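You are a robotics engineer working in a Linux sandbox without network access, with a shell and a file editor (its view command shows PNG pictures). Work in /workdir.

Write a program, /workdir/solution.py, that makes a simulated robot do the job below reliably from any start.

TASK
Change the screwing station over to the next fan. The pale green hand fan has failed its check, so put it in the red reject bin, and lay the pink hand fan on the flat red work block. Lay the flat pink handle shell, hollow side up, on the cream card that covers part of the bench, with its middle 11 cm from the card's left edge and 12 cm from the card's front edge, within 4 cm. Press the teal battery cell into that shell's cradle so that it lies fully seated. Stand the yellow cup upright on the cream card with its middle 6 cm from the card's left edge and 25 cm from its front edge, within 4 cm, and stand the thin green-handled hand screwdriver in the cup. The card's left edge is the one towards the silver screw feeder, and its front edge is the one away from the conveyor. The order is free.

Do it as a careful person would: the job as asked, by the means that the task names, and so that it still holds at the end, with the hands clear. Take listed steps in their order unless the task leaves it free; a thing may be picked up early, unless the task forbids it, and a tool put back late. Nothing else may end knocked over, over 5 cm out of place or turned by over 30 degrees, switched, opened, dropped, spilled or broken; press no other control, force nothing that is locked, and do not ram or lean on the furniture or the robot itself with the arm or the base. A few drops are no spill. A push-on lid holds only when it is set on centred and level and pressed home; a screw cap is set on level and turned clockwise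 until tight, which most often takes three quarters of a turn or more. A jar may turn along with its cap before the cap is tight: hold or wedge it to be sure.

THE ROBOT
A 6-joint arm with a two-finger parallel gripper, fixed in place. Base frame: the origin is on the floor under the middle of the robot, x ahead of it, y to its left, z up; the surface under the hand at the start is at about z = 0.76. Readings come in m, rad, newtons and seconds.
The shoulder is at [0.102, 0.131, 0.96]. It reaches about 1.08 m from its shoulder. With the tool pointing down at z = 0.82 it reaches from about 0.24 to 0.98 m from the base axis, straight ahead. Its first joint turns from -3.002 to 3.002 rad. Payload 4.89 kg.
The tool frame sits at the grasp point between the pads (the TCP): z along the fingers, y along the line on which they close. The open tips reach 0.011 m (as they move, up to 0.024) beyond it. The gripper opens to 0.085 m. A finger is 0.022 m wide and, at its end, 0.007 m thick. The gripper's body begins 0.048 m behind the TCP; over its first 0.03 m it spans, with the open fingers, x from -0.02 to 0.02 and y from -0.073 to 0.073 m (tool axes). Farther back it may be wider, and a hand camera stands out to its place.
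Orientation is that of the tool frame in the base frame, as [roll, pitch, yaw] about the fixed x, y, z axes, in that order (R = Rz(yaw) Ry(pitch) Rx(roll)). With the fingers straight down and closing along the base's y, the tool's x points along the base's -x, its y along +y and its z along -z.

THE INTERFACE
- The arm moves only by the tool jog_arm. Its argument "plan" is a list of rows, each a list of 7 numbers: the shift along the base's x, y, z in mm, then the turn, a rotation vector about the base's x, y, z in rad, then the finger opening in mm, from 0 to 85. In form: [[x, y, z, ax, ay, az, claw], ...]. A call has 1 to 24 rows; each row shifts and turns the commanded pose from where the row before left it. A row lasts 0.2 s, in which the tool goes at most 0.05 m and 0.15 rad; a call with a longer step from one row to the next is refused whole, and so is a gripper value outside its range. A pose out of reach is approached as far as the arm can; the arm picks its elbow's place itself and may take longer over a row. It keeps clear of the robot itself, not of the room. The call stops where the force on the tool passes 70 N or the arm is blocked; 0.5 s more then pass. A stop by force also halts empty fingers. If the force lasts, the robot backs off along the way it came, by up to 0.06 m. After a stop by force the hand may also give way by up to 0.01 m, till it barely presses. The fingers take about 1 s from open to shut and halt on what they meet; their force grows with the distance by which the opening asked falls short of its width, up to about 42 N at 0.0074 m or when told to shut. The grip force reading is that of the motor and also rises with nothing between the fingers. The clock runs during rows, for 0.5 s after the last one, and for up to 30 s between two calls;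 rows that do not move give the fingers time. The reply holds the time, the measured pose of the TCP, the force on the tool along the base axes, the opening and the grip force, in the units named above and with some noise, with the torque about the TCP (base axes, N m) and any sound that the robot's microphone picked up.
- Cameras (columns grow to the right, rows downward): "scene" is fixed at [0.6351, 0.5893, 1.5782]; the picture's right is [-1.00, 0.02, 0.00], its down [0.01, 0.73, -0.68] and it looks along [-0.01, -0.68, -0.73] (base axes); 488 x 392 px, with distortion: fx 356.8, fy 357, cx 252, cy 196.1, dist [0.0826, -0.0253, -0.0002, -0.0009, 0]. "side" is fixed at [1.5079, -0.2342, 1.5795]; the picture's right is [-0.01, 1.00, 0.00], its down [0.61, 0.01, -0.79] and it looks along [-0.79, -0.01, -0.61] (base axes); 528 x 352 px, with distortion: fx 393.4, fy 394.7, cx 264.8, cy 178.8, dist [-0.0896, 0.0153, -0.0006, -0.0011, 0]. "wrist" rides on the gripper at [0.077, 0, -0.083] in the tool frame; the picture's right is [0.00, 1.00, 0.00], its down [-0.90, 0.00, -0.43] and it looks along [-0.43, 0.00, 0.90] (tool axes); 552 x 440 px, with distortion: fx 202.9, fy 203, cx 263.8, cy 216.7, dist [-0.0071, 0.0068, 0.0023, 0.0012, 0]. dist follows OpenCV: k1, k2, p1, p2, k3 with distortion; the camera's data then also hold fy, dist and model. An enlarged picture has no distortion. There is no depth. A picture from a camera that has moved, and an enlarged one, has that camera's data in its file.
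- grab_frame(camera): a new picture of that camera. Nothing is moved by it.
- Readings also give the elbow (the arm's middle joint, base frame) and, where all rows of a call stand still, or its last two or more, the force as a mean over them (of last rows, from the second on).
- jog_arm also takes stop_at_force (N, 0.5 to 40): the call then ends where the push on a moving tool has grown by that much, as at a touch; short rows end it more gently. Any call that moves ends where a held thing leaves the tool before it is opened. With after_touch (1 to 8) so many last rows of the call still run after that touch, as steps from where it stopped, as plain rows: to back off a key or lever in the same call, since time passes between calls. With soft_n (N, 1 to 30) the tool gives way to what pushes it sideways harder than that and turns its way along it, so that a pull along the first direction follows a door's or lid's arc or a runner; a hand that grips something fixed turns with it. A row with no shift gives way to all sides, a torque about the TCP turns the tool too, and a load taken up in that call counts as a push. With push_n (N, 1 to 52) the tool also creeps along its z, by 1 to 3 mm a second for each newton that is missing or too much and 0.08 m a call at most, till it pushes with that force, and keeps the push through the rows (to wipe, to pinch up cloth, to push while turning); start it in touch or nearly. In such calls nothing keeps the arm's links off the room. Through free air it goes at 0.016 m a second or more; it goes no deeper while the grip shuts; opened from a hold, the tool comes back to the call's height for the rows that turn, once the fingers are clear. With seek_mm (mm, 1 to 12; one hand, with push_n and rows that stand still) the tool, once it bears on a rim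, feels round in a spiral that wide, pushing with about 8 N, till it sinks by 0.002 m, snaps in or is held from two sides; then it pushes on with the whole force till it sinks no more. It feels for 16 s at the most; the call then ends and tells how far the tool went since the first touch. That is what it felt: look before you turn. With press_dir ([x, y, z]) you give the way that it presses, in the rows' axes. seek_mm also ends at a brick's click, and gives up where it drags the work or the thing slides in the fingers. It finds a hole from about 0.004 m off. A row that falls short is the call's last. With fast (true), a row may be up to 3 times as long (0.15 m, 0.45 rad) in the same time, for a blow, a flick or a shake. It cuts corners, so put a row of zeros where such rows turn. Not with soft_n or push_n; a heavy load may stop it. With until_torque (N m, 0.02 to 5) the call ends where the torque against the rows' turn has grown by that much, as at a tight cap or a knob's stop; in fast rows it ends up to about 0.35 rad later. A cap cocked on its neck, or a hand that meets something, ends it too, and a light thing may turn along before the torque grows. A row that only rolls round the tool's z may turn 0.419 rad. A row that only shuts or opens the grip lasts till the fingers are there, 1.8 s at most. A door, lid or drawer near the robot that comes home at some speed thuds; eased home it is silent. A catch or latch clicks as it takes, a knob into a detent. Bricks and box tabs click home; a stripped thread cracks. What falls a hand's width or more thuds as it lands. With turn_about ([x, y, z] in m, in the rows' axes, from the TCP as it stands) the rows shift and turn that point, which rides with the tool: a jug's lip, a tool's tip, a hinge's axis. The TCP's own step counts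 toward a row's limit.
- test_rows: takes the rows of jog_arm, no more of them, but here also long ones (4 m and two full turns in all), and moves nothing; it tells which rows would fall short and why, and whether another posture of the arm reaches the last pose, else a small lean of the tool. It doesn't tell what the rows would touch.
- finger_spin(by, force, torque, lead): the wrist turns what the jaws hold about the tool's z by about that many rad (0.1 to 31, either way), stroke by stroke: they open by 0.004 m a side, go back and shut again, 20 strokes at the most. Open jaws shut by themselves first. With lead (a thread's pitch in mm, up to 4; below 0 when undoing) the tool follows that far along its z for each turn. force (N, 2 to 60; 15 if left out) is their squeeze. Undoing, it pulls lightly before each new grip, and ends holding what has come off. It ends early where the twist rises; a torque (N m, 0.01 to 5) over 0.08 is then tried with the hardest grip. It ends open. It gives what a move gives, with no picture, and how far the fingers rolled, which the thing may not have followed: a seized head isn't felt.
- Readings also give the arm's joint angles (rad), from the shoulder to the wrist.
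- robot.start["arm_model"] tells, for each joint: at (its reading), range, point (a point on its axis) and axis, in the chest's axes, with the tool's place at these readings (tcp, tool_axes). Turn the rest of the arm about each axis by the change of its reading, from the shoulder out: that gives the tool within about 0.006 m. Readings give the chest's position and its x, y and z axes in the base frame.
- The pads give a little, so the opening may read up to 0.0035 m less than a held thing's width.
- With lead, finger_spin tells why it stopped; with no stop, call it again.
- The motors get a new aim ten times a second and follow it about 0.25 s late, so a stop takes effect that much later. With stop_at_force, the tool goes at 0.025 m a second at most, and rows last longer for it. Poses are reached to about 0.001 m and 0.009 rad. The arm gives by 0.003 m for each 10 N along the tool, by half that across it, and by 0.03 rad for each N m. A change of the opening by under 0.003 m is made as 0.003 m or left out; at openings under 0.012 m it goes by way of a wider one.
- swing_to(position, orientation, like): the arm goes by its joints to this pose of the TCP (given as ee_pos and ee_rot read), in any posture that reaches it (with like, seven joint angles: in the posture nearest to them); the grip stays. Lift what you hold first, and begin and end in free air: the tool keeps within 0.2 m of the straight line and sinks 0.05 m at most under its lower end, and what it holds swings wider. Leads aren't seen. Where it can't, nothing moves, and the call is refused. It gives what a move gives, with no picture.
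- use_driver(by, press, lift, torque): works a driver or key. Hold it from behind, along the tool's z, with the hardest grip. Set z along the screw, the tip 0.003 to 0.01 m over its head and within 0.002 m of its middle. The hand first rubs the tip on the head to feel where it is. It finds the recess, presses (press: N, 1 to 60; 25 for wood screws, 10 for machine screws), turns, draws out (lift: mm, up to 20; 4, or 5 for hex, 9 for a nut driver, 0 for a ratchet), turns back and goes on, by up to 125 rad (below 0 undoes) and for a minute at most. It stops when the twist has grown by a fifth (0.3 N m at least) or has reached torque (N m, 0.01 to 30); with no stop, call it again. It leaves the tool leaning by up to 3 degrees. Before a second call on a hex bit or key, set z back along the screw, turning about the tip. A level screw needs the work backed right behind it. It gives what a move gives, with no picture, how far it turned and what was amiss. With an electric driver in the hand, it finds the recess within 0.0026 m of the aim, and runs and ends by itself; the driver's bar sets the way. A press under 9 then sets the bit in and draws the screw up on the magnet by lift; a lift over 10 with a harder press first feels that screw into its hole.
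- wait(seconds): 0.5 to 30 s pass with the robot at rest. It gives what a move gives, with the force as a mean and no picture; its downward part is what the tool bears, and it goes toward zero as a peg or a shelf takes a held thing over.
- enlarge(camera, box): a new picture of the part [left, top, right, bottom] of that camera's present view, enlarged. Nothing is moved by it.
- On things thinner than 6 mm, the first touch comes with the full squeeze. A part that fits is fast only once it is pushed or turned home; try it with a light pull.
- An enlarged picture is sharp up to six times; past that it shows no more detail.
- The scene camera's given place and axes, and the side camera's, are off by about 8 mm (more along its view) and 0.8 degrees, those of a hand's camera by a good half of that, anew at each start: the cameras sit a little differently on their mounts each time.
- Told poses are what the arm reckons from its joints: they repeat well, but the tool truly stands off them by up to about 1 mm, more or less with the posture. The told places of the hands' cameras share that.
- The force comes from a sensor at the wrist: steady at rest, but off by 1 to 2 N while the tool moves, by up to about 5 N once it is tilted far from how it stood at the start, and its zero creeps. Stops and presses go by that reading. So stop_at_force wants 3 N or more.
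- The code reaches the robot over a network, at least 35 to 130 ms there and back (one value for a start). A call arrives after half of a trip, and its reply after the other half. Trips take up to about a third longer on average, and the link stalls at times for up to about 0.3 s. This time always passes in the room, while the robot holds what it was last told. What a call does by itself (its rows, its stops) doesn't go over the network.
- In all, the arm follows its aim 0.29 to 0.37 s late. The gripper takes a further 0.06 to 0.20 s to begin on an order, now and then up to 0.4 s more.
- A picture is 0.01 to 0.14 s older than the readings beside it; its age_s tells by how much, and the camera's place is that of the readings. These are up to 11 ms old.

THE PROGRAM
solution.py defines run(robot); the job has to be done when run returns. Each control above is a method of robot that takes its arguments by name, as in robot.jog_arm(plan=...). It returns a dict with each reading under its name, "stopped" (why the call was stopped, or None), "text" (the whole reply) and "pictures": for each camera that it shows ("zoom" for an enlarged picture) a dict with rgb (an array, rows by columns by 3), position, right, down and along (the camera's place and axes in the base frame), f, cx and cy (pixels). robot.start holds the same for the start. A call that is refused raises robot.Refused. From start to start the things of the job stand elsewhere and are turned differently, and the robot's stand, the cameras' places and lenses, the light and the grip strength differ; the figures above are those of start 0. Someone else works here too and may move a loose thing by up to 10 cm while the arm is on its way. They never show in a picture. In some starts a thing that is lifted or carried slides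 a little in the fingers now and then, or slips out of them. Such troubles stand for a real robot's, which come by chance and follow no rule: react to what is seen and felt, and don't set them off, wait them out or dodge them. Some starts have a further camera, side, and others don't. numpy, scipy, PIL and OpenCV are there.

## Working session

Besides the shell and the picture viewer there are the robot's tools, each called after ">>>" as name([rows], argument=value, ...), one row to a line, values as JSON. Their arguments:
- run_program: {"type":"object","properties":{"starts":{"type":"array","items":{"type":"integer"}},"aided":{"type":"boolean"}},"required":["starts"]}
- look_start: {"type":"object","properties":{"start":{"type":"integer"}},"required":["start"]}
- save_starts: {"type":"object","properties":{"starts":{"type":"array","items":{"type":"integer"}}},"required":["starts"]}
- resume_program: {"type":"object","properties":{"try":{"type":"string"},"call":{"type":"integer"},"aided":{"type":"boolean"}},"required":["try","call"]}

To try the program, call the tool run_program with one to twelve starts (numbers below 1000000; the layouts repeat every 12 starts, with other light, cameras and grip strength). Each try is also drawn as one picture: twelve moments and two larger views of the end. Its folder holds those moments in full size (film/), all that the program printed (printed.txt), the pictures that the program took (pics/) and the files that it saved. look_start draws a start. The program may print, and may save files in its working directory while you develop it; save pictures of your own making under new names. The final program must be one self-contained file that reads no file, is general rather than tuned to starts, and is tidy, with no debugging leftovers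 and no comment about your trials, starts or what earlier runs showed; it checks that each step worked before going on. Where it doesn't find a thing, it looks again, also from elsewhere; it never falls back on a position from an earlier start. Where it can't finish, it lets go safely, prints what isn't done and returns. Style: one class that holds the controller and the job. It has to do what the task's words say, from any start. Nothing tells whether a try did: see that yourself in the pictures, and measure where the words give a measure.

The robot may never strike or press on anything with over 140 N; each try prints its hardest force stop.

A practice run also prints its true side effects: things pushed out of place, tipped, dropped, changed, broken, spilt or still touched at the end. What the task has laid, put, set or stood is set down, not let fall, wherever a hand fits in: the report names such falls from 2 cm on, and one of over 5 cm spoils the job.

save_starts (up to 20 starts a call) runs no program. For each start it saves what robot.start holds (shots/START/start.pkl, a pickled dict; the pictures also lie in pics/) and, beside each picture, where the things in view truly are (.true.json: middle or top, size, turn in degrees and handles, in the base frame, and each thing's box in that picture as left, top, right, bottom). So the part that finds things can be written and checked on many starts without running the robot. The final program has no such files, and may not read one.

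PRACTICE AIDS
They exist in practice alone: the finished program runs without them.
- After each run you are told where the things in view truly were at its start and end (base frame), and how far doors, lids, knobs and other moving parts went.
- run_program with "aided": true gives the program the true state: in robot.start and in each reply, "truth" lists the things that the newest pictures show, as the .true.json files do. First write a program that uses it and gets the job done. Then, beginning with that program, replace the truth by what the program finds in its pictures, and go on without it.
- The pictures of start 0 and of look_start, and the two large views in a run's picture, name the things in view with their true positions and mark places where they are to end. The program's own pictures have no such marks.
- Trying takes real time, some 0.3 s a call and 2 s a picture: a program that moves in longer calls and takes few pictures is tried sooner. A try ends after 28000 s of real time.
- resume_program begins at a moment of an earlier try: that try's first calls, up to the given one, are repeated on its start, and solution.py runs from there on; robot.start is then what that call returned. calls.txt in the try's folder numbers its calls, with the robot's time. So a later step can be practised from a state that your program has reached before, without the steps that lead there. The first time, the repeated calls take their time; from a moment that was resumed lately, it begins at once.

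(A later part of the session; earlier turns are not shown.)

```bash
cd /workdir && ls && cat build.sh && wc -l p*.py && cat p1.py p1b.py
```

```text
build.sh
c1.py
c2.py
cal.py
col.py
data.py
dev.py
devbase.py
devsol.py
e2.py
e3.py
e4.py
e5.py
ed.py
fake.py
final.py
fing.py
fing2.py
fing3.py
lay.py
m0.npy
meas.py
mont.py
n.sh
o0.txt
o2.txt
p1.py
p1b.py
p2.py
p3.py
p4.py
p5.py
p6.py
pdev.py
pics
rc.py
ref.pkl
ref.py
rl.py
rm.py
rows.pkl
rp.py
rt.py
runs
shots
show.py
shrink.py
snap_old.py
solution.py
start0
t1.py
t2.py
t3.py
t4.py
t5.py
t6.py
v
vlog.py
vmulti.py
vp.py
#!/bin/sh
cat p1.py p1b.py p2.py p3.py p4.py p5.py p6.py > final.py
cat final.py pdev.py > devsol.py
if [ "$1" = dev ]; then cp devsol.py solution.py; else cp final.py solution.py; fi
  113 p1.py
  128 p1b.py
  107 p2.py
  138 p3.py
   55 p4.py
  157 p5.py
  566 p6.py
   71 pdev.py
 1335 total
"""Change the screwing station over to the next fan.

Every thing is a few convex solids and a colour. It is found by fitting the
outline of those solids to the wrist camera's pictures, and the same solids
serve to choose grips and paths that keep clear of everything else.
Poses are 4 x 4 matrices, lengths are in m and angles in degrees.
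"""
from contextlib import suppress
from functools import lru_cache
from itertools import product
from types import SimpleNamespace

import cv2
import numpy as np
from numpy.linalg import inv, norm
from scipy import ndimage
from scipy.spatial import ConvexHull, cKDTree
from scipy.spatial.transform import Rotation

X, Y, Z = np.eye(3)


# ---------------------------------------------------------------- geometry

def shift(offset):
    pose = np.eye(4)
    pose[:3, 3] = offset
    return pose


def turn(vector):
    """The rotation about a vector, by as many degrees as it is long."""
    pose = np.eye(4)
    pose[:3, :3] = cv2.Rodrigues(np.radians(np.array(vector, float)))[0]
    return pose


def about(point, vector):
    return shift(point) @ turn(vector) @ shift(-point)


def frame(origin, x, z):
    return np.vstack([np.column_stack([x, np.cross(z, x), z, origin]), [0, 0, 0, 1]])


def apply(pose, points):
    return np.asarray(points) @ pose[:3, :3].T + pose[:3, 3]


def placed(pose, solids):
    return [apply(pose, solid) for solid in solids]


def unit(vectors):
    return vectors / (norm(vectors, axis=-1, keepdims=True) + 1e-12)


def heading(vector):
    return np.degrees(np.arctan2(vector[1], vector[0]))


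def angle_between(a, b):
    return np.degrees(np.arccos(np.clip(unit(a) @ unit(b), -1, 1)))


def swing(a, b):
    """The shortest rotation vector that takes one direction to another."""
    return unit(np.cross(a, b) + 1e-9 * X) * angle_between(a, b)


def box(x, y, z):
    return np.array(list(product(x, y, z)), float)


def rounded(axis, levels, centres=((0, 0, 0),), sides=16):
    """The corners of a solid made of circles: (place along the axis, radius) at each centre."""
    angles = np.linspace(0, 2 * np.pi, sides, endpoint=False)[:, None]
    ring = np.cos(angles) * np.roll(axis, 1) + np.sin(angles) * np.roll(axis, 2)
    return np.vstack([centre + place * axis + radius * ring
                      for centre in np.array(centres, float) for place, radius in levels])



def make_body(solids):
    """Convex solids, with points along their edges and the planes of their faces."""
    hulls = [ConvexHull(solid) for solid in solids]
    points = [hull.points[hull.vertices] for hull in hulls]
    for hull in hulls:
        for face, corner in product(range(len(hull.simplices)), range(3)):
            other = hull.neighbors[face, corner]
            if other > face and hull.equations[face, :3] @ hull.equations[other, :3] < 0.999:
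                a, b = hull.points[np.delete(hull.simplices[face], corner)]
                points.append(np.linspace(a, b, int(norm(a - b) / 0.007) + 2)[1:-1])
    planes = [np.unique(hull.equations.round(5), axis=0) for hull in hulls]
    corners = np.vstack(solids)
    return SimpleNamespace(solids=solids, corners=corners, points=np.vstack(points),
                           low=corners.min(0), high=corners.max(0), planes=np.vstack(planes),
                           starts=np.cumsum([0] + [len(part) for part in planes[:-1]]))


def clearance(body, pose, other, other_pose, enough=0.03):
    """The gap between two bodies, up to what is enough; below zero where they overlap."""
    gap = enough
    ours, theirs = apply(pose, body.corners), apply(other_pose, other.corners)
    if max(*(ours.min(0) - theirs.max(0)), *(theirs.min(0) - ours.max(0))) > enough:
        return gap
    for a, b, relative in ((body, other, inv(other_pose) @ pose), (other, body, inv(pose) @ other_pose)):
        points = apply(relative, a.points)
        points = points[((points > b.low - enough) & (points < b.high + enough)).all(1)]
        if len(points):
            beyond = points @ b.planes[:, :3].T + b.planes[:, 3]
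            gap = min(gap, np.maximum.reduceat(beyond, b.starts, axis=1).min())
    return gap

# ---------------------------------------------------------------- the hand

OPEN = 0.085
CAMERA = shift([0.077, 0, -0.0821]) @ turn(-25.5 * Y) @ turn(90 * Z)


def tip_length(opening):
    """How far the finger tips reach beyond the tool's origin."""
    return np.sqrt(0.0571 ** 2 - (opening / 2 - 0.006) ** 2) - 0.033


def pads(opening):
    tip, inner = tip_length(opening), opening / 2
    centres = box([-0.007, 0.007], [0], [tip - 0.004, tip - 0.0335])
    pad = rounded(Y, [(inner, 0.004), (inner + 0.0065, 0.004)], centres, sides=12)
    return [pad, pad * [1, -1, 1]]


def hand_solids(opening):
    """Pads, finger links, palm, wrist, camera and the box opposite it, in the tool's frame."""
    tip, inner = tip_length(opening), opening / 2
    knuckle = (0, 0.058 + 0.08 * opening, -0.066 - 0.29 * opening)
    finger = [box([-0.0075, 0.0075], [inner + 0.006, inner + 0.0135], [tip - 0.045, tip - 0.005]),
              rounded(X, [(-0.0135, 0.006), (0.0135, 0.006)],
                      [knuckle, (0, inner + 0.027, tip - 0.051), (0, inner + 0.01, tip - 0.04)], 8),
              rounded(X, [(-0.0195, 0.006), (0.0195, 0.006)],
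                      [(0, 0.0127, -0.08), (0, inner + 0.007, tip - 0.045)], 8)]
    camera = [(x, y, z) for y in (-0.013, 0.013) for x, z in
              [(0.035, -0.13), (0.099, -0.108), (0.089, -0.085), (0.066, -0.095)]]
    return [*pads(opening), *finger, *(part * [1, -1, 1] for part in finger),
            np.vstack([box([-0.016, 0.016], [-0.02, 0.02], [-0.0505]),
                       box([-0.02, 0.02], [-0.042, 0.042], [-0.085, -0.105])]),
            rounded(Z, [(-0.105, 0.038), (-0.24, 0.05)], sides=12),
            box([-0.055, -0.032], [-0.02, 0.02], [-0.123, -0.085]), np.array(camera)]


# ---------------------------------------------------------------- the things
# Each has its origin under its middle, on the surface that it rests on.

FAN_HINGE = np.array([0.048, 0, 0.02])


def fan_solids(fold):
    """A fan on the narrow side of its handle, with its head towards x."""
    handle = rounded(Z, [(0, 0.012), (0.04, 0.012)], [(-0.0445, 0, 0), (0.0455, 0, 0)])
    head = rounded(Y, [(-0.031, 0.027), (0.031, 0.029)], [(0.089, 0, 0.02)])
    return [handle, apply(about(FAN_HINGE, -fold * Z), head)]


def shell_solids():
    body = rounded(Z, [(0, 0.003), (0.012, 0.005)], box([-0.0545, 0.044], [-0.015, 0.015], [0]), 8)
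    lug = rounded(Y, [(0.009, 0.007), (0.0185, 0.007)], [(0.0525, 0, 0.007)], 8)
    return [body, lug, lug * [1, -1, 1]]


def battery_solids():
    return [rounded(X, [(-0.0325, 0.009), (0.0325, 0.009)], [0.009 * Z])]


def cup_solids():
    return [rounded(Z, [(0, 0.029), (0.1, 0.0365)], sides=24)]


def screwdriver_solids():
    return [rounded(X, [(-0.0775, 0.005), (-0.031, 0.005)], [0.0045 * Z], 12),
            rounded(X, [(-0.031, 0.0015), (0.0775, 0.0015)], [0.0045 * Z], 6)]


def bin_solids():
    """Two sides, the back, the low front and the floor."""
    length, width = [-0.1175, 0.1175], [-0.074, 0.074]
    side = box(length, [0.069, 0.074], [0, 0.125])
    return [side, side * [1, -1, 1], box([-0.1175, -0.104], width, [0, 0.125]),
            box([0.111, 0.1175], width, [0, 0.062]), box(length, width, [0, 0.004])]


def block_solids():
    return [box([-0.066, 0.066], [-0.0745, 0.0745], [0, 0.03])]


def feeder_solids():
    return [box([-0.09, 0.09], [-0.06, 0.06], [0, 0.1]), box([-0.09, 0], [-0.06, 0.06], [0, 0.155])]


def electric_driver_solids():
    """The body, and room on either side for its bit, its cord and its start lever."""
    return [rounded(X, [(-0.085, 0.017), (0, 0.021), (0.085, 0.017)], [0.019 * Z], 8),
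            np.vstack([box([-0.18, 0.18], [0], [0, 0.02]), box([-0.06, 0.06], [-0.034, 0.034], [0, 0.03])])]


def resting_poses(corners, weight, downs):
    """How a thing with its weight at this point settles when laid with these sides down."""
    faces = ConvexHull(corners - weight).equations
    nearest = [faces[np.where(faces[:, :3] @ down > 0.9, faces[:, 3], -1).argmax()] for down in downs]
    turns = [turn(swing(face[:3], -Z)) for face in nearest]
    return [shift(-apply(pose, corners)[:, 2].min() * Z) @ pose for pose in turns]


def make_kind(solids, colours, coloured_solids=None, yaws=360, rests=()):
    """A thing: its body, its main and further colours, and the ways that it may lie."""
    shown = make_body(solids[:coloured_solids])
    return SimpleNamespace(body=make_body(solids), colours=colours, shown=shown.solids,
                           middle=(shown.low + shown.high) / 2, length=max(shown.high - shown.low),
                           dots=shown.points[::len(shown.points) // 100 + 1],
                           yaws=range(0, yaws, 15), rests=[np.eye(4), *rests])


def fan_kind(fold, *colours):
    solids = fan_solids(fold)
    weight = (solids[0].mean(0) + solids[1].mean(0)) / 2
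    rests = resting_poses(np.vstack(solids), weight, [-Z, Z, -Y, Y])
    return make_kind(solids, [*colours, "glare", "trim grey"], rests=rests)


# From tall to flat, so that each is known before it can hide another.
KINDS = {
    "feeder": make_kind(feeder_solids(), ["silver", "steel", "glare"]),
    "bin": make_kind(bin_solids(), ["red"]),
    "cup": make_kind(cup_solids(), ["yellow"], yaws=1),
    "electric driver": make_kind(electric_driver_solids(), ["blue"], 1, yaws=180),
    "block": make_kind(block_solids(), ["brick red", "pink", "glare"], yaws=180),
    "green fan": fan_kind(0, "pale green", "green shade", "green sheen"),
    "pink fan": fan_kind(40, "pink"),
    "battery": make_kind(battery_solids(), ["teal", "teal shade"], yaws=180),
    "screwdriver": make_kind(screwdriver_solids(), ["green"], 1, yaws=180),
    "shell": make_kind(shell_solids(), ["pink", "glare"]),
}
```

```bash
cd /workdir && cat p2.py p3.py
```

```text
# ---------------------------------------------------------------- pictures

def project(view, points):
    local = apply(view.inverse, points)
    return view.centre + view.f * local[..., :2] / np.maximum(local[..., 2:], 0.004)


def on_plane(view, pixels, height):
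    """Where the rays through these pixels meet a level plane."""
    flat = (np.asarray(pixels, float) - view.centre) / view.f
    rays = np.c_[flat, np.ones(len(flat))] @ view.pose[:3, :3].T
    eye = view.pose[:3, 3]
    return eye + rays * ((height - eye[2]) / np.minimum(rays[:, 2:], -0.05))


def posed(view, pose):
    """The same picture, taken to be seen from this camera pose."""
    return SimpleNamespace(**{**vars(view), "pose": pose, "inverse": inv(pose)})


def make_view(picture):
    """A picture without distortion, with its camera's stated pose."""
    rgba = cv2.cvtColor(np.ascontiguousarray(picture["rgb"], np.uint8), cv2.COLOR_RGB2RGBA)
    f, cx, cy = picture["f"], picture["cx"], picture["cy"]
    if picture.get("dist") is not None:
        lens = np.array([[f, 0, cx], [0, picture.get("fy", f), cy], [0, 0, 1]])
        plain = np.array([[f, 0, cx], [0, f, cy], [0, 0, 1]])
        rgba = cv2.undistort(rgba, lens, np.array(picture["dist"], float), None, plain)
    pose = shift(picture["position"])
    axes = np.column_stack([picture["right"], picture["down"], picture["along"]])
    pose[:3, :3] = Rotation.from_matrix(axes).as_matrix()
    view = SimpleNamespace(rgb=rgba[..., :3].copy(), hidden=rgba[..., 3] < 255,
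                           f=f, centre=np.array([cx, cy]) - 0.5)
    return posed(view, pose)


def silhouette(view, solids):
    canvas = np.zeros(view.hidden.shape, np.uint8)
    for solid in solids:
        if apply(view.inverse, solid)[:, 2].max() > 0.02:
            corners = np.clip(project(view, solid), -8000, 8000)
            cv2.fillConvexPoly(canvas, cv2.convexHull(np.int32(corners * 4)), 1, shift=2)
    return canvas > 0


def grow(mask, pixels):
    size = 2 * int(round(pixels)) + 1
    return cv2.dilate(np.uint8(mask), np.ones((size, size))) > 0


def sample(image, pixels, outside):
    return ndimage.map_coordinates(image, [pixels[..., 1], pixels[..., 0]], order=0, cval=outside)


def mask_edges(mask, hidden):
    """The visible edge points of a mask and their outward normals."""
    rows, columns = np.nonzero(mask & grow(~mask, 1) & ~grow(hidden, 2))
    soft = cv2.GaussianBlur(np.float32(mask), (0, 0), 1.5)
    slopes = [cv2.Sobel(soft, -1, 1, 0)[rows, columns], cv2.Sobel(soft, -1, 0, 1)[rows, columns]]
    normals = -unit(np.column_stack(slopes))
    return np.c_[columns, rows] + 0.5 * normals, normals


def outline(view, solids, hidden):
    """Points on the solids' visible outline: two corners, the share between them, the normal."""
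    pixels = project(view, np.vstack(solids))
    bounds = np.cumsum([0] + [len(solid) for solid in solids])
    rings = [a + cv2.convexHull(np.float32(pixels[a:b]), returnPoints=False).ravel()
             for a, b in zip(bounds, bounds[1:])]
    first, second = np.concatenate(rings), np.concatenate([np.roll(r, -1) for r in rings])
    sides = pixels[second] - pixels[first]
    normals = unit(sides[:, ::-1] * [1, -1])
    walked = np.r_[0, np.cumsum(norm(sides, axis=1))]
    steps = np.interp(np.linspace(0, walked[-1], 400, endpoint=False), walked, range(len(walked)))
    side, share = np.int64(steps), (steps % 1)[:, None]
    points = pixels[first[side]] + share * sides[side]
    beyond = points @ normals.T - (normals * pixels[first]).sum(1)
    starts = np.cumsum([0] + [len(ring) for ring in rings[:-1]])
    covered = np.maximum.reduceat(beyond, starts, axis=1).min(1) < -0.3
    keep = ~covered & (sample(np.uint8(hidden), points, 1) == 0)
    return first[side[keep]], second[side[keep]], share[keep], normals[side[keep]]


def fit_outline(view, edges, hidden, build, guess, spread, rounds=12):
    """Adjust build's parameters until its outline lies on the edges; spread is how far each may be off."""
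    places, normals = edges
    guess, spread = np.array(guess, float), np.array(spread, float)
    values = guess.copy()
    tree = cKDTree(np.c_[places, 25 * normals])
    for tolerance in np.geomspace(25, 1, rounds):
        first, second, share, facing = outline(view, build(values), hidden)
        if len(first) < 10:
            break
        trials = [values, *(values + np.diag(spread / 500))]
        corners = project(view, np.array([np.vstack(build(trial)) for trial in trials]))
        points = corners[:, first] * (1 - share) + corners[:, second] * share
        gap, nearest = tree.query(np.c_[points[0], 25 * facing])
        errors = ((points - places[nearest]) * facing).sum(2)
        weights = 1 / (1 + (errors[0] / tolerance) ** 2) / (1 + (gap / (6 + 3 * tolerance)) ** 4)
        slopes = (errors[1:] - errors[0]) * 500
        stiffness = 10 * tolerance ** 2
        values -= spread * np.linalg.solve(
            (slopes * weights) @ slopes.T + stiffness * np.eye(len(values)),
            (slopes * weights) @ errors[0] + stiffness * (values - guess) / spread)
    return values



# ---------------------------------------------------------------- finding things
# Ranges of log(red / green) and log(blue / green), with the card as white, and a least brightness.

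COLOURS = {
    "cream": ((-0.06, 0.07), (-0.09, 0.05), 70),
    "silver": ((-0.14, 0.03), (0.075, 0.6), 0),
    "steel": ((-0.06, 0.12), (-0.08, 0.075), 50),
    "pale green": ((-0.36, -0.07), (-0.16, 0.0), 100),
    "green shade": ((-0.3, 0.1), (-0.2, -0.025), 45),
    "green sheen": ((-0.3, -0.06), (0.0, 0.1), 185),
    "pink": ((0.055, 0.45), (0.0, 0.2), 45),
    "teal": ((-5, -0.62), (-0.09, 0.13), 40),
    "teal shade": ((-5, -0.42), (-0.12, 0.15), 15),
    "green": ((-5, -0.45), (-0.7, -0.12), 20),
    "blue": ((-5, -0.6), (0.14, 0.45), 30),
    "yellow": ((-0.02, 0.45), (-4, -0.25), 25),
    "red": ((0.45, 4), (-0.06, 0.3), 20),
    "brick red": ((0.12, 0.9), (-0.35, -0.01), 20),
    "glare": ((-0.3, 0.1), (0.05, 0.25), 205),
    "trim grey": ((-0.25, 0.05), (0.08, 0.3), 95),
}


def in_colours(view, white):
    """The view with a mask for each of the colours."""
    smooth = cv2.GaussianBlur(np.float32(view.rgb), (0, 0), 0.8) * np.float32(white[1] / white)
    red, green, blue = np.log(cv2.split(smooth + 4))
    tints = cv2.merge([red - green, blue - green, smooth.max(2)])
    view.masks = {name: cv2.medianBlur(cv2.inRange(tints, (a, c, least), (b, d, 999)), 3) > 0
                  for name, ((a, b), (c, d), least) in COLOURS.items()}
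    view.masks["glare"] |= cv2.medianBlur(view.rgb.max(2), 3) > 249
    return view


def pixels_per_metre(view, point):
    return view.f / max(apply(view.inverse, point)[2], 0.05)


def small_parts(mask, area):
    _, labels, stats, _ = cv2.connectedComponentsWithStats(np.uint8(mask), connectivity=4)
    return mask & (stats[:, cv2.CC_STAT_AREA] < area)[labels]


def largest_part(mask):
    labels, _ = ndimage.label(mask)
    return labels == 1 + np.bincount(labels.ravel(), minlength=2)[1:].argmax()


def mask_of(view, kind, hidden, size):
    """The pixels that may show a thing so many pixels long, with its glare, trim and holes."""
    main, *further = (view.masks[colour] & ~hidden for colour in kind.colours)
    mask = np.any([main, *(small_parts(part, 0.3 * size ** 2) for part in further)], axis=0)
    if further:
        mask = ~grow(~grow(mask, 1 + size / 150), 1 + size / 150)
    count, labels = cv2.connectedComponents(np.uint8(mask))
    mask &= (ndimage.mean(main, labels, range(count)) > 0.15)[labels]
    return mask | small_parts(ndimage.binary_fill_holes(mask) & ~mask, 0.2 * size ** 2)


def likeness(view, kind, mask, hidden, pose):
    """From 0 to 1: how well the thing at this pose fills the mask and ends where the mask does."""
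    shape = silhouette(view, placed(pose, kind.shown))
    seen = shape & ~hidden
    around = grow(shape, 2 + 0.2 * np.sqrt(shape.sum())) & mask & ~hidden
    if (seen & view.masks[kind.colours[0]]).sum() < max(0.25 * seen.sum(), 15):
        return 0.0
    return (seen & mask).sum() / (seen | around).sum()


def share_in_view(view, kind, hidden, pose):
    return 1 - sample(np.float32(hidden), project(view, apply(pose, kind.dots)), 1).mean()


def rough_poses(view, kind, blob, hidden, spot, support):
    """The few resting poses near a spot that cover a blob best."""
    size = kind.length * pixels_per_metre(view, spot)
    reward = np.where(grow(blob, 0.03 * size), 1, np.where(hidden, 0, -1))
    reward = cv2.GaussianBlur(np.float32(reward), (0, 0), 0.5 + 0.02 * size)
    steps = np.linspace(-0.3, 0.3, 9) * kind.length
    found = []
    for rest in kind.rests:
        ring = []
        for yaw in kind.yaws:
            pose = turn(yaw * Z) @ rest
            places = spot - apply(pose, kind.middle) + box(steps, steps, [0])
            places[:, 2] = support(places)
            scores = sample(reward, project(view, apply(pose, kind.dots) + places[:, None]), 0).mean(1)
            ring.append((scores.max(), shift(places[scores.argmax()]) @ pose))
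        peaks = ndimage.maximum_filter1d([score for score, _ in ring], 5, mode="wrap")
        found += [entry for entry, peak in zip(ring, peaks) if entry[0] >= peak]
    found.sort(key=lambda entry: -entry[0])
    return [pose for score, pose in found[:3 + len(kind.rests)] if score > max(0.1, found[0][0] - 0.25)]


def refine(view, kind, edges, hidden, pose):
    """Slide and turn a resting thing until its outline fits."""
    middle = apply(pose, kind.middle)

    def moved(values):
        return shift([*values[:2], 0]) @ about(middle, values[2] * Z) @ pose

    return moved(fit_outline(view, edges, hidden, lambda values: placed(moved(values), kind.shown),
                             np.zeros(3), [0.05, 0.05, 30]))


def tip_first(view, pose):
    """The screwdriver's pose, turned to the end of its handle from which a thin line runs."""
    if abs(pose[2, 0]) > 0.5:
        return pose
    grey = view.rgb.max(2)
    width = 2 * int(0.006 * pixels_per_metre(view, pose[:3, 3])) + 3
    lines = cv2.dilate(cv2.absdiff(grey, cv2.medianBlur(grey, width)), np.ones((width // 2 + 1,) * 2))
    shaft = np.linspace([-0.022, 0, 0.0045], [0.05, 0, 0.0045], 20)
    ways = [pose, pose @ about(KINDS["screwdriver"].middle, 180 * Z)]
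    return max(ways, key=lambda way: np.median(sample(lines, project(view, apply(way, shaft)), 0)))


def detect(view, kind, mask, hidden, table, support, allowed, poses):
    """The pose, of those given and those that the mask suggests, that fits best, and its score."""
    main = mask & view.masks[kind.colours[0]]
    size = kind.length * view.f / (view.pose[2, 3] - table)
    count, labels, _, centres = cv2.connectedComponentsWithStats(
        np.uint8(grow(~grow(~mask, 0.02 * size), 0.1 * size)))
    for label, spot in zip(range(1, count), on_plane(view, centres[1:], table + kind.middle[2])):
        area = silhouette(view, placed(shift(spot - kind.middle), kind.shown)).sum()
        if allowed(spot) and main[labels == label].sum() > max(0.12 * area, 15):
            poses = poses + rough_poses(view, kind, mask, hidden, spot, support)
    edges = mask_edges(mask, hidden)
    best = None, 0.0
    for pose in poses if len(edges[0]) > 10 else []:
        pose = refine(view, kind, edges, hidden, pose)
        share = share_in_view(view, kind, hidden, pose)
        score = likeness(view, kind, mask, hidden, pose) - 0.4 * (1 - share)
        if score > best[1]:
            best = pose, score
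    return best
```

```bash
cd /workdir && cat p4.py p5.py
```

```text
# ---------------------------------------------------------------- the card

CELL = 0.005
GRID = np.dstack([*np.mgrid[-1.2:1.3:CELL, -1.3:1.3:CELL], np.zeros((500, 520))])


def from_above(view, image, height):
    """A picture laid out on the cells of a level plane."""
    pixels = np.clip(project(view, GRID + height * Z), -9, 9999)
    return cv2.remap(np.float32(image), np.float32(pixels), None, cv2.INTER_LINEAR)


def pale_spots(view, height):
    """The middles of the three brightest wide patches within reach."""
    red, green, blue = cv2.split(np.float32(view.rgb))
    warmth = from_above(view, (2 * np.minimum(red, green) - blue / 2) * ~view.hidden, height)
    warmth = cv2.erode(cv2.medianBlur(warmth, 5), np.ones((19, 19))) * (norm(GRID, axis=2) < 1.05)
    for _ in range(3):
        spot = GRID[ndimage.maximum_position(warmth)]
        yield spot + height * Z
        warmth *= norm(GRID - spot, axis=2) > 0.3


def measure_card(view, height):
    """The card: its colour, a bare place on it, its size and a frame at its middle.

    The frame's x points to the conveyor. None where there is no card.
    """
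    spot = next(pale_spots(view, height))
    patch = silhouette(view, [spot + box([-0.04, 0.04], [-0.04, 0.04], [0])]) & ~view.hidden
    if not patch.any():
        return None
    white = np.median(view.rgb[patch], axis=0) + 0.5
    masks = in_colours(view, white).masks
    pale = masks["cream"] & (view.rgb[..., 1] > 0.6 * white[1])
    cream = from_above(view, pale, height) > 0.5
    labels, count = ndimage.label(grow(~grow(~grow(cream, 1), 8), 7))
    if not count:
        return None
    card = labels == 1 + np.bincount(labels.ravel())[1:].argmax()
    card = (labels > 0) & ndimage.binary_propagation(card, mask=grow(labels > 0, 2))
    middle, size, yaw = cv2.minAreaRect(np.float32(GRID[card][:, :2]))
    belt = GRID[from_above(view, masks["green"] & ~view.hidden, height) > 0.5]
    ways = [(shift([*middle, height]) @ turn((yaw + 90 * k) * Z), np.roll(size, k)) for k in range(4)]
    belts = [(abs(apply(inv(pose), belt)[:, :2] - [size[0] / 2 + 0.12, 0]) < 0.12).all(1).sum()
             for pose, size in ways]
    pose, size = ways[np.argmax(belts)]
    room = ndimage.distance_transform_edt(cream & card) * CELL
    bare = GRID[ndimage.maximum_position(room * (norm(GRID, axis=2) < 0.92))] + height * Z
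    rim = grow(card, 3) & ~card
    whole = (from_above(view, ~view.hidden, height)[rim].mean() > 0.85 and min(size) > 0.28
             and max(belts) > 100 and card.sum() * CELL ** 2 > 0.7 * size[0] * size[1])
    return SimpleNamespace(white=view.rgb[pale].mean(0), frame=pose, size=size, bare=bare, whole=whole)


# ---------------------------------------------------------------- the arm

SHOULDER = np.array([0.06, 0, 0.96])
STRETCH = 0.803
WRIST = make_body([box([-0.05, 0.16], [-0.06, 0.18], [-0.3, -0.185])])


@lru_cache(maxsize=None)
def hand_body(millimetres):
    return make_body(hand_solids(millimetres / 1000))


def arm_posture(position, along):
    """For a tool at this place, pointing this way: the arm's stretch, and the pose without roll."""
    wrist = position - 0.242 * along - SHOULDER
    pan = np.arctan2(wrist[1], wrist[0]) - np.arcsin(0.134 / max(norm(wrist[:2]), 0.134))
    sideways = np.array([-np.sin(pan), np.cos(pan), 0])
    inward = unit(np.cross(sideways, along))
    return norm(wrist + 0.1 * inward - 0.134 * sideways), frame(position, inward, along)


def posture_of(tool):
    """The arm's stretch and the hand's roll."""
    stretch, unrolled = arm_posture(tool[:3, 3], tool[:3, 2])
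    return stretch, heading(tool[:3, 0] @ unrolled[:3, :3])


def within_reach(tool, pivot=None):
    """The pose, leant outwards about a pivot as far as the arm needs."""
    pivot = tool[:3, 3] if pivot is None else pivot
    lean = about(pivot, 0.5 * unit(np.cross(pivot - SHOULDER, Z)))
    for _ in range(110):
        if posture_of(tool)[0] <= STRETCH:
            break
        tool = lean @ tool
    return tool


def straight_path(start, end, pace):
    """Poses from start to end that ease in and out and never roll the hand through its stop."""
    rolls = posture_of(start)[1], posture_of(end)[1]
    turning = abs(rolls[1] - rolls[0]) + angle_between(start[:3, 2], end[:3, 2])
    count = 2 + int(1.4 * max(norm(end[:3, 3] - start[:3, 3]) / pace, turning / 8))
    path = []
    for share in np.linspace(0, 1, count + 1):
        share -= 0.08 * np.sin(2 * np.pi * share)
        between = start + share * (end - start)
        unrolled = arm_posture(between[:3, 3], unit(between[:3, 2]))[1]
        path.append(unrolled @ turn(np.interp(share, (0, 1), rolls) * Z))
    return path


def effort(start, end):
    """What it costs to roll from one pose to another and to lean there; endless beyond reach."""
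    stretch, roll = posture_of(end)
    if not 0.2 < stretch < STRETCH or abs(roll) > 165:
        return np.inf
    sideways = end[:3, 2] @ unit(np.cross(end[:3, 3] - SHOULDER, Z))
    return (0.01 * abs(roll - posture_of(start)[1]) + 0.004 * abs(roll)
            + 0.03 * angle_between(end[:3, 2], -Z) + 8 * sideways ** 2)


def tightness(room):
    """What it costs to pass this close to something."""
    return np.inf if room < 0 else 1000 * max(0.0, 0.005 - room) + 80 * max(0.0, 0.015 - room) + 30 * max(0.0, 0.028 - room)


# ---------------------------------------------------------------- grips and goals

# Points to hold, the ways across with the width there, how far the tips go past the point,
# and how much less than the width the fingers are asked for.
FAN_HOLD = [(-0.014, 0, 0.02), (-0.032, 0, 0.02)], [(Y, 0.024), (Z, 0.04)], 0.004, 0.012
HOLDS = {
    "green fan": FAN_HOLD,
    "pink fan": FAN_HOLD,
    "shell": ([(x, 0, 0.007) for x in (0, -0.03, 0.03)], [(Y, 0.04)], 0.005, 0.006),
    "battery": ([(x, 0, 0.009) for x in (0, -0.006, 0.006)], [(Y, 0.018)], 0.005, 0.01),
    "screwdriver": ([(x, 0, 0.005) for x in (-0.056, -0.064, -0.048)], [(Y, 0.01)], 0.004, 0.01),
    "cup": ([(0, 0, 0.097)], [(turn(yaw * Z)[:3, 0], 0.073) for yaw in range(0, 180, 20)], 0.022, 0.0055),
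}


def grips(name, pose, table):
    """The ways to take hold of a thing from above."""
    points, ways, depth, squeeze = HOLDS[name]
    for (rank, point), (across, width), side, pitch in product(
            enumerate(points), ways, (1, -1), range(-30, 31, 10)):
        across = side * pose[:3, :3] @ across
        if abs(across[2]) < 0.5:
            x = unit(np.cross(Z, across))
            tool = (frame(apply(pose, point), x, np.cross(x, across)) @ turn(pitch * Y)
                    @ shift((depth - tip_length(width)) * Z))
            lift = max(0, table + 0.001 - apply(tool, np.vstack(pads(width)))[:, 2].min())
            tool[2, 3] += lift
            yield SimpleNamespace(name=name, tool=tool, held=inv(tool) @ pose, origin=pose, width=width,
                                  shut=width - squeeze, wide=min(width + 0.014, OPEN),
                                  cost=1.5 * rank + (pitch / 14) ** 2 + 1500 * lift)


def lowered(name, rotation, pivot, place):
    """The thing, turned like this, with its pivot over a place and its lowest corner at that height."""
    offset = place - apply(rotation, pivot)
    offset[2] = place[2] - apply(rotation, KINDS[name].body.corners)[:, 2].min()
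    return shift(offset) @ rotation


def lie_of(pose):
    """The way that a thing lies, without its place and its heading."""
    return turn(-heading(pose[:3, 0]) * Z) @ shift(-pose[:3, 3]) @ pose


def bin_goals(lie):
    """Poses in the bin. Dipping the head keeps the hand above the rim; rolling brings it nearer."""
    for yaw, along, dip, roll in product((0, 180), (0, -0.012, 0.012), (4, 9, 14, 20, 28),
                                         (0, -10, 10, -20, 20)):
        rotation = turn(roll * X) @ turn(yaw * Z) @ turn(dip * Y) @ lie
        place = np.array([0.003 + along, 0.0015 * roll, 0.004])
        yield (40 * abs(along) + (dip / 7) ** 2 + 0.3 * abs(roll),
               lowered("green fan", rotation, KINDS["green fan"].middle, place))


FAN_PIVOT = np.array([0.018, -0.008, 0.02])
CRADLE = np.array([-0.015, 0, 0.002])


def block_goals(lie):
    return [(0, lowered("pink fan", turn(yaw * Z) @ lie, FAN_PIVOT, 0.03 * Z)) for yaw in range(0, 360, 30)]


def card_goals(lie):
    """Poses at a mark on the card, or a little beside it."""
    return [(200 * norm(offset), shift(offset) @ turn(yaw * Z) @ lie) for yaw, offset in
            product(range(0, 360, 30), 0.015 * np.array([0 * X, X, -X, Y, -Y]))]


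def cradle_goals(lie):
    return [(0, shift(CRADLE) @ turn(yaw * Z) @ lie) for yaw in (0, 180)]


def cup_goals(lie):
    """The screwdriver with its tip on the cup's floor and its shaft close to the rim."""
    return [(0, turn(yaw * Z) @ lowered("screwdriver", turn(67 * Y) @ lie, (0.0775, 0, 0.0045),
                                        np.array([0.012, 0, 0.004]))) for yaw in range(0, 360, 20)]


# The order of the job: each thing, what it goes into or onto, and its poses there.
STEPS = {
    "green fan": ("bin", bin_goals),
    "pink fan": ("block", block_goals),
    "shell": ("card", card_goals),
    "battery": ("shell", cradle_goals),
    "cup": ("card", card_goals),
    "screwdriver": ("cup", cup_goals),
}
FROM_LEFT_AND_FRONT = {"shell": (0.11, 0.12), "cup": (0.06, 0.25)}
```

```bash
cd /workdir && sed -n 1,300p p6.py
```

```text
# ---------------------------------------------------------------- the controller and the job

class Changeover:
    """Drives the robot through the job. A step that goes wrong raises RuntimeError and is tried anew."""

    def __init__(self, robot):
        self.robot = robot
        self.reading = robot.start
        self.opening = OPEN
        self.camera = CAMERA
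        self.lens = make_view(robot.start["pictures"]["wrist"])
        self.table = 0.76
        self.card = None
        self.poses, self.scores, self.last_seen = {}, {}, {}
        self.sure = set()
        self.grip = None
        self.pressed = False

    # ------------------------------------------------------------ moving

    @property
    def tool(self):
        pose = shift(self.reading["ee_pos"])
        pose[:3, :3] = Rotation.from_euler("xyz", self.reading["ee_rot"]).as_matrix()
        return pose

    def jog(self, rows, **options):
        """Run rows of shifts and turns; tell whether something stopped them."""
        for first in range(0, len(rows), 24):
            plan = [[*map(float, row), float(1000 * self.opening)] for row in rows[first:first + 24]]
            self.reading = self.robot.jog_arm(plan=plan, **options)
            if self.grip and self.reading["grip_width"] < (2 * self.grip.shut + self.grip.width) / 3:
                name, self.grip = self.grip.name, None
                self.last_seen[name] = self.tool[:3, 3]
                raise RuntimeError(f"the {name} slipped out of the fingers")
            if self.reading["stopped"]:
                return True
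        return False

    def follow(self, path, **options):
        rows = []
        for before, after in zip([self.tool, *path], path):
            step = 1000 * (after[:3, 3] - before[:3, 3])
            spin = Rotation.from_matrix(after[:3, :3] @ before[:3, :3].T).as_rotvec()
            parts = 1 + int(max(norm(step) / 49, norm(spin) / 0.147))
            rows += [np.r_[step, spin] / parts] * parts
        stopped = self.jog(rows, **options)
        if stopped and not options:
            raise RuntimeError(f"the arm was {self.reading['stopped']}")
        return stopped

    def set_fingers(self, opening):
        self.opening = opening
        self.jog([np.zeros(6)])

    def lower(self, tool, beyond=0.0):
        """Go down to a pose, slowly at the end, and stop at a touch; tell whether there was one."""
        height = self.tool[2, 3] - tool[2, 3]
        slow = min(0.006, height)
        heights = [*np.linspace(height, slow, 6)[1:],
                   *np.linspace(slow, -beyond, 3 + min(int(1000 * beyond), 16))[1:]]
        return self.follow([within_reach(shift(h * Z) @ tool) for h in heights], stop_at_force=4.5)

    def room(self, tool, opening, grip=None, ignore=()):
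        """The least gap between the things that stand about and the hand with its load."""
        bodies = [(hand_body(round(1000 * opening)), tool),
                  (WRIST, arm_posture(tool[:3, 3], tool[:3, 2])[1])]
        if grip:
            bodies.append((KINDS[grip.name].body, shift(0.01 * Z) @ tool @ grip.held))
        return min((clearance(body, pose, KINDS[name].body, self.poses[name])
                    for body, pose in bodies for name in self.poses if name not in ignore), default=1)

    def clear_above(self, tool, least=0.0):
        """The pose, raised until the hand and its load are in free air, above whatever is not yet found."""
        if self.grip:
            lowest = apply(tool @ self.grip.held, KINDS[self.grip.name].body.corners)[:, 2].min()
            unknown = [KINDS[name].body.high[2] for name in KINDS if name not in (*self.poses, self.grip.name)]
            least = max(least, self.table + max(unknown, default=0) + 0.03 - lowest)
        for height in np.arange(least, least + 0.25, 0.01):
            raised = within_reach(shift(height * Z) @ tool)
            if self.room(raised, self.grip.width if self.grip else OPEN, self.grip) > 0.028:
                break
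        return raised

    def rise(self, least=0.04):
        """Go straight up into free air."""
        start = self.tool
        height = self.clear_above(start, least)[2, 3] - start[2, 3]
        shares = np.linspace(0, 1, 4 + int(height / 0.018))[1:] ** 1.5
        self.follow([within_reach(shift(share * height * Z) @ start) for share in shares])

    def travel(self, end):
        """Go to a pose over all that is in the way: low with a load, high without."""
        start = self.tool
        path = straight_path(start, end, 0.03 if self.grip else 0.045)
        heights = np.array([self.clear_above(pose)[2, 3] for pose in path])
        if not self.grip and norm((end - start)[:2, 3]) > 0.12:
            heights = np.maximum(heights, self.table + 0.2)
        apart = abs(np.subtract.outer(range(len(path)), range(len(path))))
        heights = (heights - 0.025 * np.maximum(apart - 1, 0)).max(1)
        self.follow([*(within_reach(shift((height - pose[2, 3]) * Z) @ pose)
                       for pose, height in zip(path, heights)), end])

    def go_over(self, point, height):
        """Hold the hand over a point of the bench, to look at it."""
        point = np.r_[point[:2], self.table]
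        if not self.grip:
            self.opening = OPEN
        self.travel(within_reach(arm_posture(point + height * Z, -Z)[1], point))

    # ------------------------------------------------------------ looking

    def picture(self, points=None):
        """A wrist picture, enlarged round some points if these are given, with the hand masked."""
        if points is None:
            picture = self.robot.grab_frame(camera="wrist")["pictures"]["wrist"]
        else:
            pixels = project(posed(self.lens, self.tool @ self.camera), points)
            size = np.array(self.lens.hidden.shape[::-1])
            low = np.clip(pixels.min(0) - 12, 0, size - 92)
            high = np.clip(pixels.max(0) + 12, low + 92, size)
            reply = self.robot.enlarge(camera="wrist", box=[int(edge) for edge in (*low, *high)])
            picture = reply["pictures"]["zoom"]
        view = make_view(picture)
        view.tool = view.pose @ inv(CAMERA)
        view = posed(view, view.tool @ self.camera)
        hand = placed(view.tool, hand_solids(min(self.reading["grip_width"], OPEN))[:-1])
        view.hidden = view.hidden | grow(silhouette(view, hand), 1 + view.f / 200)
        return in_colours(view, self.card.white) if self.card else view

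    def hidden_from(self, view, name):
        """The pixels in which the hand, its load or another thing may stand before this thing."""
        kind = KINDS[name]
        base = max(self.poses[name][2, 3], self.table) if name in self.poses else self.table
        level = base + min(kind.middle[2] + 0.004, 0.02)
        solids = placed(view.tool @ self.grip.held, KINDS[self.grip.name].shown) if self.grip else []
        for other, pose in self.poses.items():
            if other not in (name, "block"):
                alike = KINDS[other].colours[0] == kind.colours[0]
                solids += [solid if alike else np.maximum(solid, [-9, -9, level])
                           for solid in placed(pose, KINDS[other].shown) if alike or solid[:, 2].max() > level]
        return view.hidden | grow(silhouette(view, solids), 2)

    def support(self, name, places):
        """The height of what the thing would rest on at each of these places."""
        if name == "block" or "block" not in self.poses:
            return self.table
        top = KINDS["block"].body.high
        return self.table + top[2] * (abs(apply(inv(self.poses["block"]), places)) < top)[:, :2].all(1)

    def on_bench(self, name, point):
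        depth = apply(inv(self.card.frame), point)[0] / self.card.size[0]
        return (-0.5 if name == "feeder" else -2) < depth < 0.5 and norm(point[:2]) < 1.3

    def note(self, name, pose, score):
        self.poses[name], self.scores[name] = pose, score
        self.last_seen[name] = apply(pose, KINDS[name].middle)

    def forget(self, name):
        self.poses.pop(name, None)
        self.sure.discard(name)

    def update(self, view, name, wanted=False, leeway=0.0):
        """Bring what is known of a thing up to date from a picture; tell whether it shows the thing."""
        kind, known = KINDS[name], self.poses.get(name)
        hidden = self.hidden_from(view, name)
        mask = mask_of(view, kind, hidden, kind.length * view.f / (view.pose[2, 3] - self.table))
        share = 0 if known is None else share_in_view(view, kind, hidden, known)
        match = likeness(view, kind, mask, hidden, known) if share > 0.3 else 0
        if name in self.sure and not wanted and (match > 0.68 or share < 0.4):
            return match > 0.68
        pose, score = detect(view, kind, mask, hidden, self.table, lambda places: self.support(name, places),
                             lambda point: self.on_bench(name, point), [known] if match else [])
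        gone = share > 0.6 and match < 0.25 or share > 0.4 and score > 0.62 and match < score - 0.15
        if score and share_in_view(view, kind, hidden, pose) > 0.6:
            enough = (0.68 if wanted else 0.62) - leeway
            if name in self.sure and not gone:
                enough = 0.5 if norm(apply(pose, kind.middle) - self.last_seen[name]) < 0.03 else 1
            if score > enough and (known is None or gone or score > self.scores[name] - 0.2 * wanted):
                self.note(name, tip_first(view, pose) if name == "screwdriver" else pose, score)
                return True
        if gone:
            self.forget(name)
        return not gone and match > 0.68

    def look(self, wanted=None, closely=True, leeway=0.0):
        """Look round, or closely at one thing; tell whether that thing was seen."""
        points = None
        if closely and wanted in self.poses:
            body = KINDS[wanted].body
            points = apply(self.poses[wanted], box(*np.c_[body.low - 0.015, body.high + 0.015]))
        view = self.picture(points)
        seen = [name for name in KINDS if not (self.grip and name == self.grip.name)
                and self.update(view, name, closely and name == wanted, leeway * (name == wanted))]
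        return wanted in seen

    def inspect(self, name, leeway=0.0):
        """Go over the place where a thing is thought to be; tell whether it is there."""
        for _ in range(3):
            if name not in self.poses:
                break
            middle = self.last_seen[name]
            self.go_over(middle, 0.14 + 1.3 * KINDS[name].body.high[2])
            if not self.look(name, leeway=leeway):
                self.forget(name)
                self.look(name, False, leeway)
            elif norm(self.last_seen[name] - middle) < 0.03:
                self.sure.add(name)
                return True
        return False

    def locate(self, name):
        """Find a thing: where it was, then round there, then all along the bench, then less strictly."""
        if self.inspect(name):
            return
        near = self.last_seen.get(name, self.tool[:3, 3])
        places = apply(self.card.frame, box([-0.4, -0.1], np.arange(-0.3, 1.3, 0.3), [0]))
        places = [place for place in places if 0.3 < norm((place - SHOULDER)[:2]) < 1.05]
        places.sort(key=lambda place: norm((place - near)[:2]))
        for leeway, place in product((0, 0.14), [near, *places]):
            self.forget(name)
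            self.go_over(place, 0.28)
            if self.look(name, False, leeway) and self.inspect(name, leeway):
                return
        self.forget(name)
        raise LookupError(f"the {name} is nowhere to be seen")

    # ------------------------------------------------------------ getting to know the bench

    def find_card(self):
        """Look at pale patches from above until one is the whole card; return that picture."""
        views = [make_view(picture) for picture in self.robot.start["pictures"].values()]
        spots = [spot for rank in zip(*(pale_spots(view, self.table) for view in views)) for spot in rank]
        for spot in [*spots, *(apply(turn(yaw * Z), 0.75 * X) for yaw in (-45, 0, 45))]:
            place = spot - 0.1 * unit(spot * [1, 1, 0])
            for height in (0.34, 0.34, 0.37, 0.4):
                self.go_over(place, height)
                view = self.picture()
                card = measure_card(view, self.table)
                if card is None:
                    break
                if card.whole and norm((card.frame[:3, 3] - place)[:2]) < 0.04:
                    self.card = card
                    return view
                place = card.frame[:3, 3]
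        raise LookupError("the card is nowhere to be seen")

    def calibrate_camera(self):
        """Find how the camera sits on its mount, from the dark finger pads seen against the card."""
        for roll in (0, 60, -60, 120):
            tool = arm_posture(self.card.bare + 0.06 * Z, -Z)[1] @ turn(roll * Z) @ shift(0.04 * X)
            self.travel(within_reach(tool))
            fingers = pads(self.reading["grip_width"])
            view = self.picture(apply(self.tool, box([-0.02, 0.02], [-0.058, 0.058], [-0.026, 0.011])))
            view, nothing = posed(view, np.eye(4)), np.zeros_like(view.hidden)
            grey = cv2.GaussianBlur(view.rgb.mean(2), (0, 0), 0.7)
            dark = grey < 0.55 * np.percentile(grey, 60)
            edges = mask_edges(dark, nothing)

            def mount(values):
                return CAMERA @ shift(values[:3]) @ turn(values[3:])

            values = np.zeros(6)
            for spread in (0.03, 0.03, 0.3):
                values = fit_outline(view, edges, nothing, lambda trial: placed(inv(mount(trial)), fingers),
                                     values, [0.005] * 3 + [spread] * 3, 20)
            shape = silhouette(view, placed(inv(mount(values)), fingers))
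            if dark[shape].mean() > 0.85 and dark[grow(shape, 4) & ~grow(shape, 2)].mean() < 0.6:
                self.camera = mount(values)
                return

    def touch_table(self):
        tool = arm_posture(self.card.bare + tip_length(0) * Z, -Z)[1]
        self.opening = 0.0
        self.travel(shift(0.03 * Z) @ tool)
        self.set_fingers(0.0)
        if not self.lower(tool, 0.02):
            raise RuntimeError("the bench was not felt")
        self.table = self.tool[2, 3] - tip_length(0)
        self.rise()

    def survey(self):
        view = self.find_card()
        self.calibrate_camera()
        self.touch_table()
        view = posed(view, view.tool @ self.camera)
        self.card = measure_card(view, self.table)
        for name in KINDS:
            self.update(in_colours(view, self.card.white), name)
        self.forget("feeder")
        self.last_seen["feeder"] = apply(self.card.frame, [*(self.card.size * [0.2, 0.7]), 0])
        for name in KINDS:
            if name not in self.poses or self.scores[name] < 0.75:
                with suppress(LookupError):
                    self.locate(name)
        feeder = self.poses.get("feeder", self.card.frame @ shift(Y))
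        self.card.left = np.sign((inv(self.card.frame) @ feeder)[1, 3])
```

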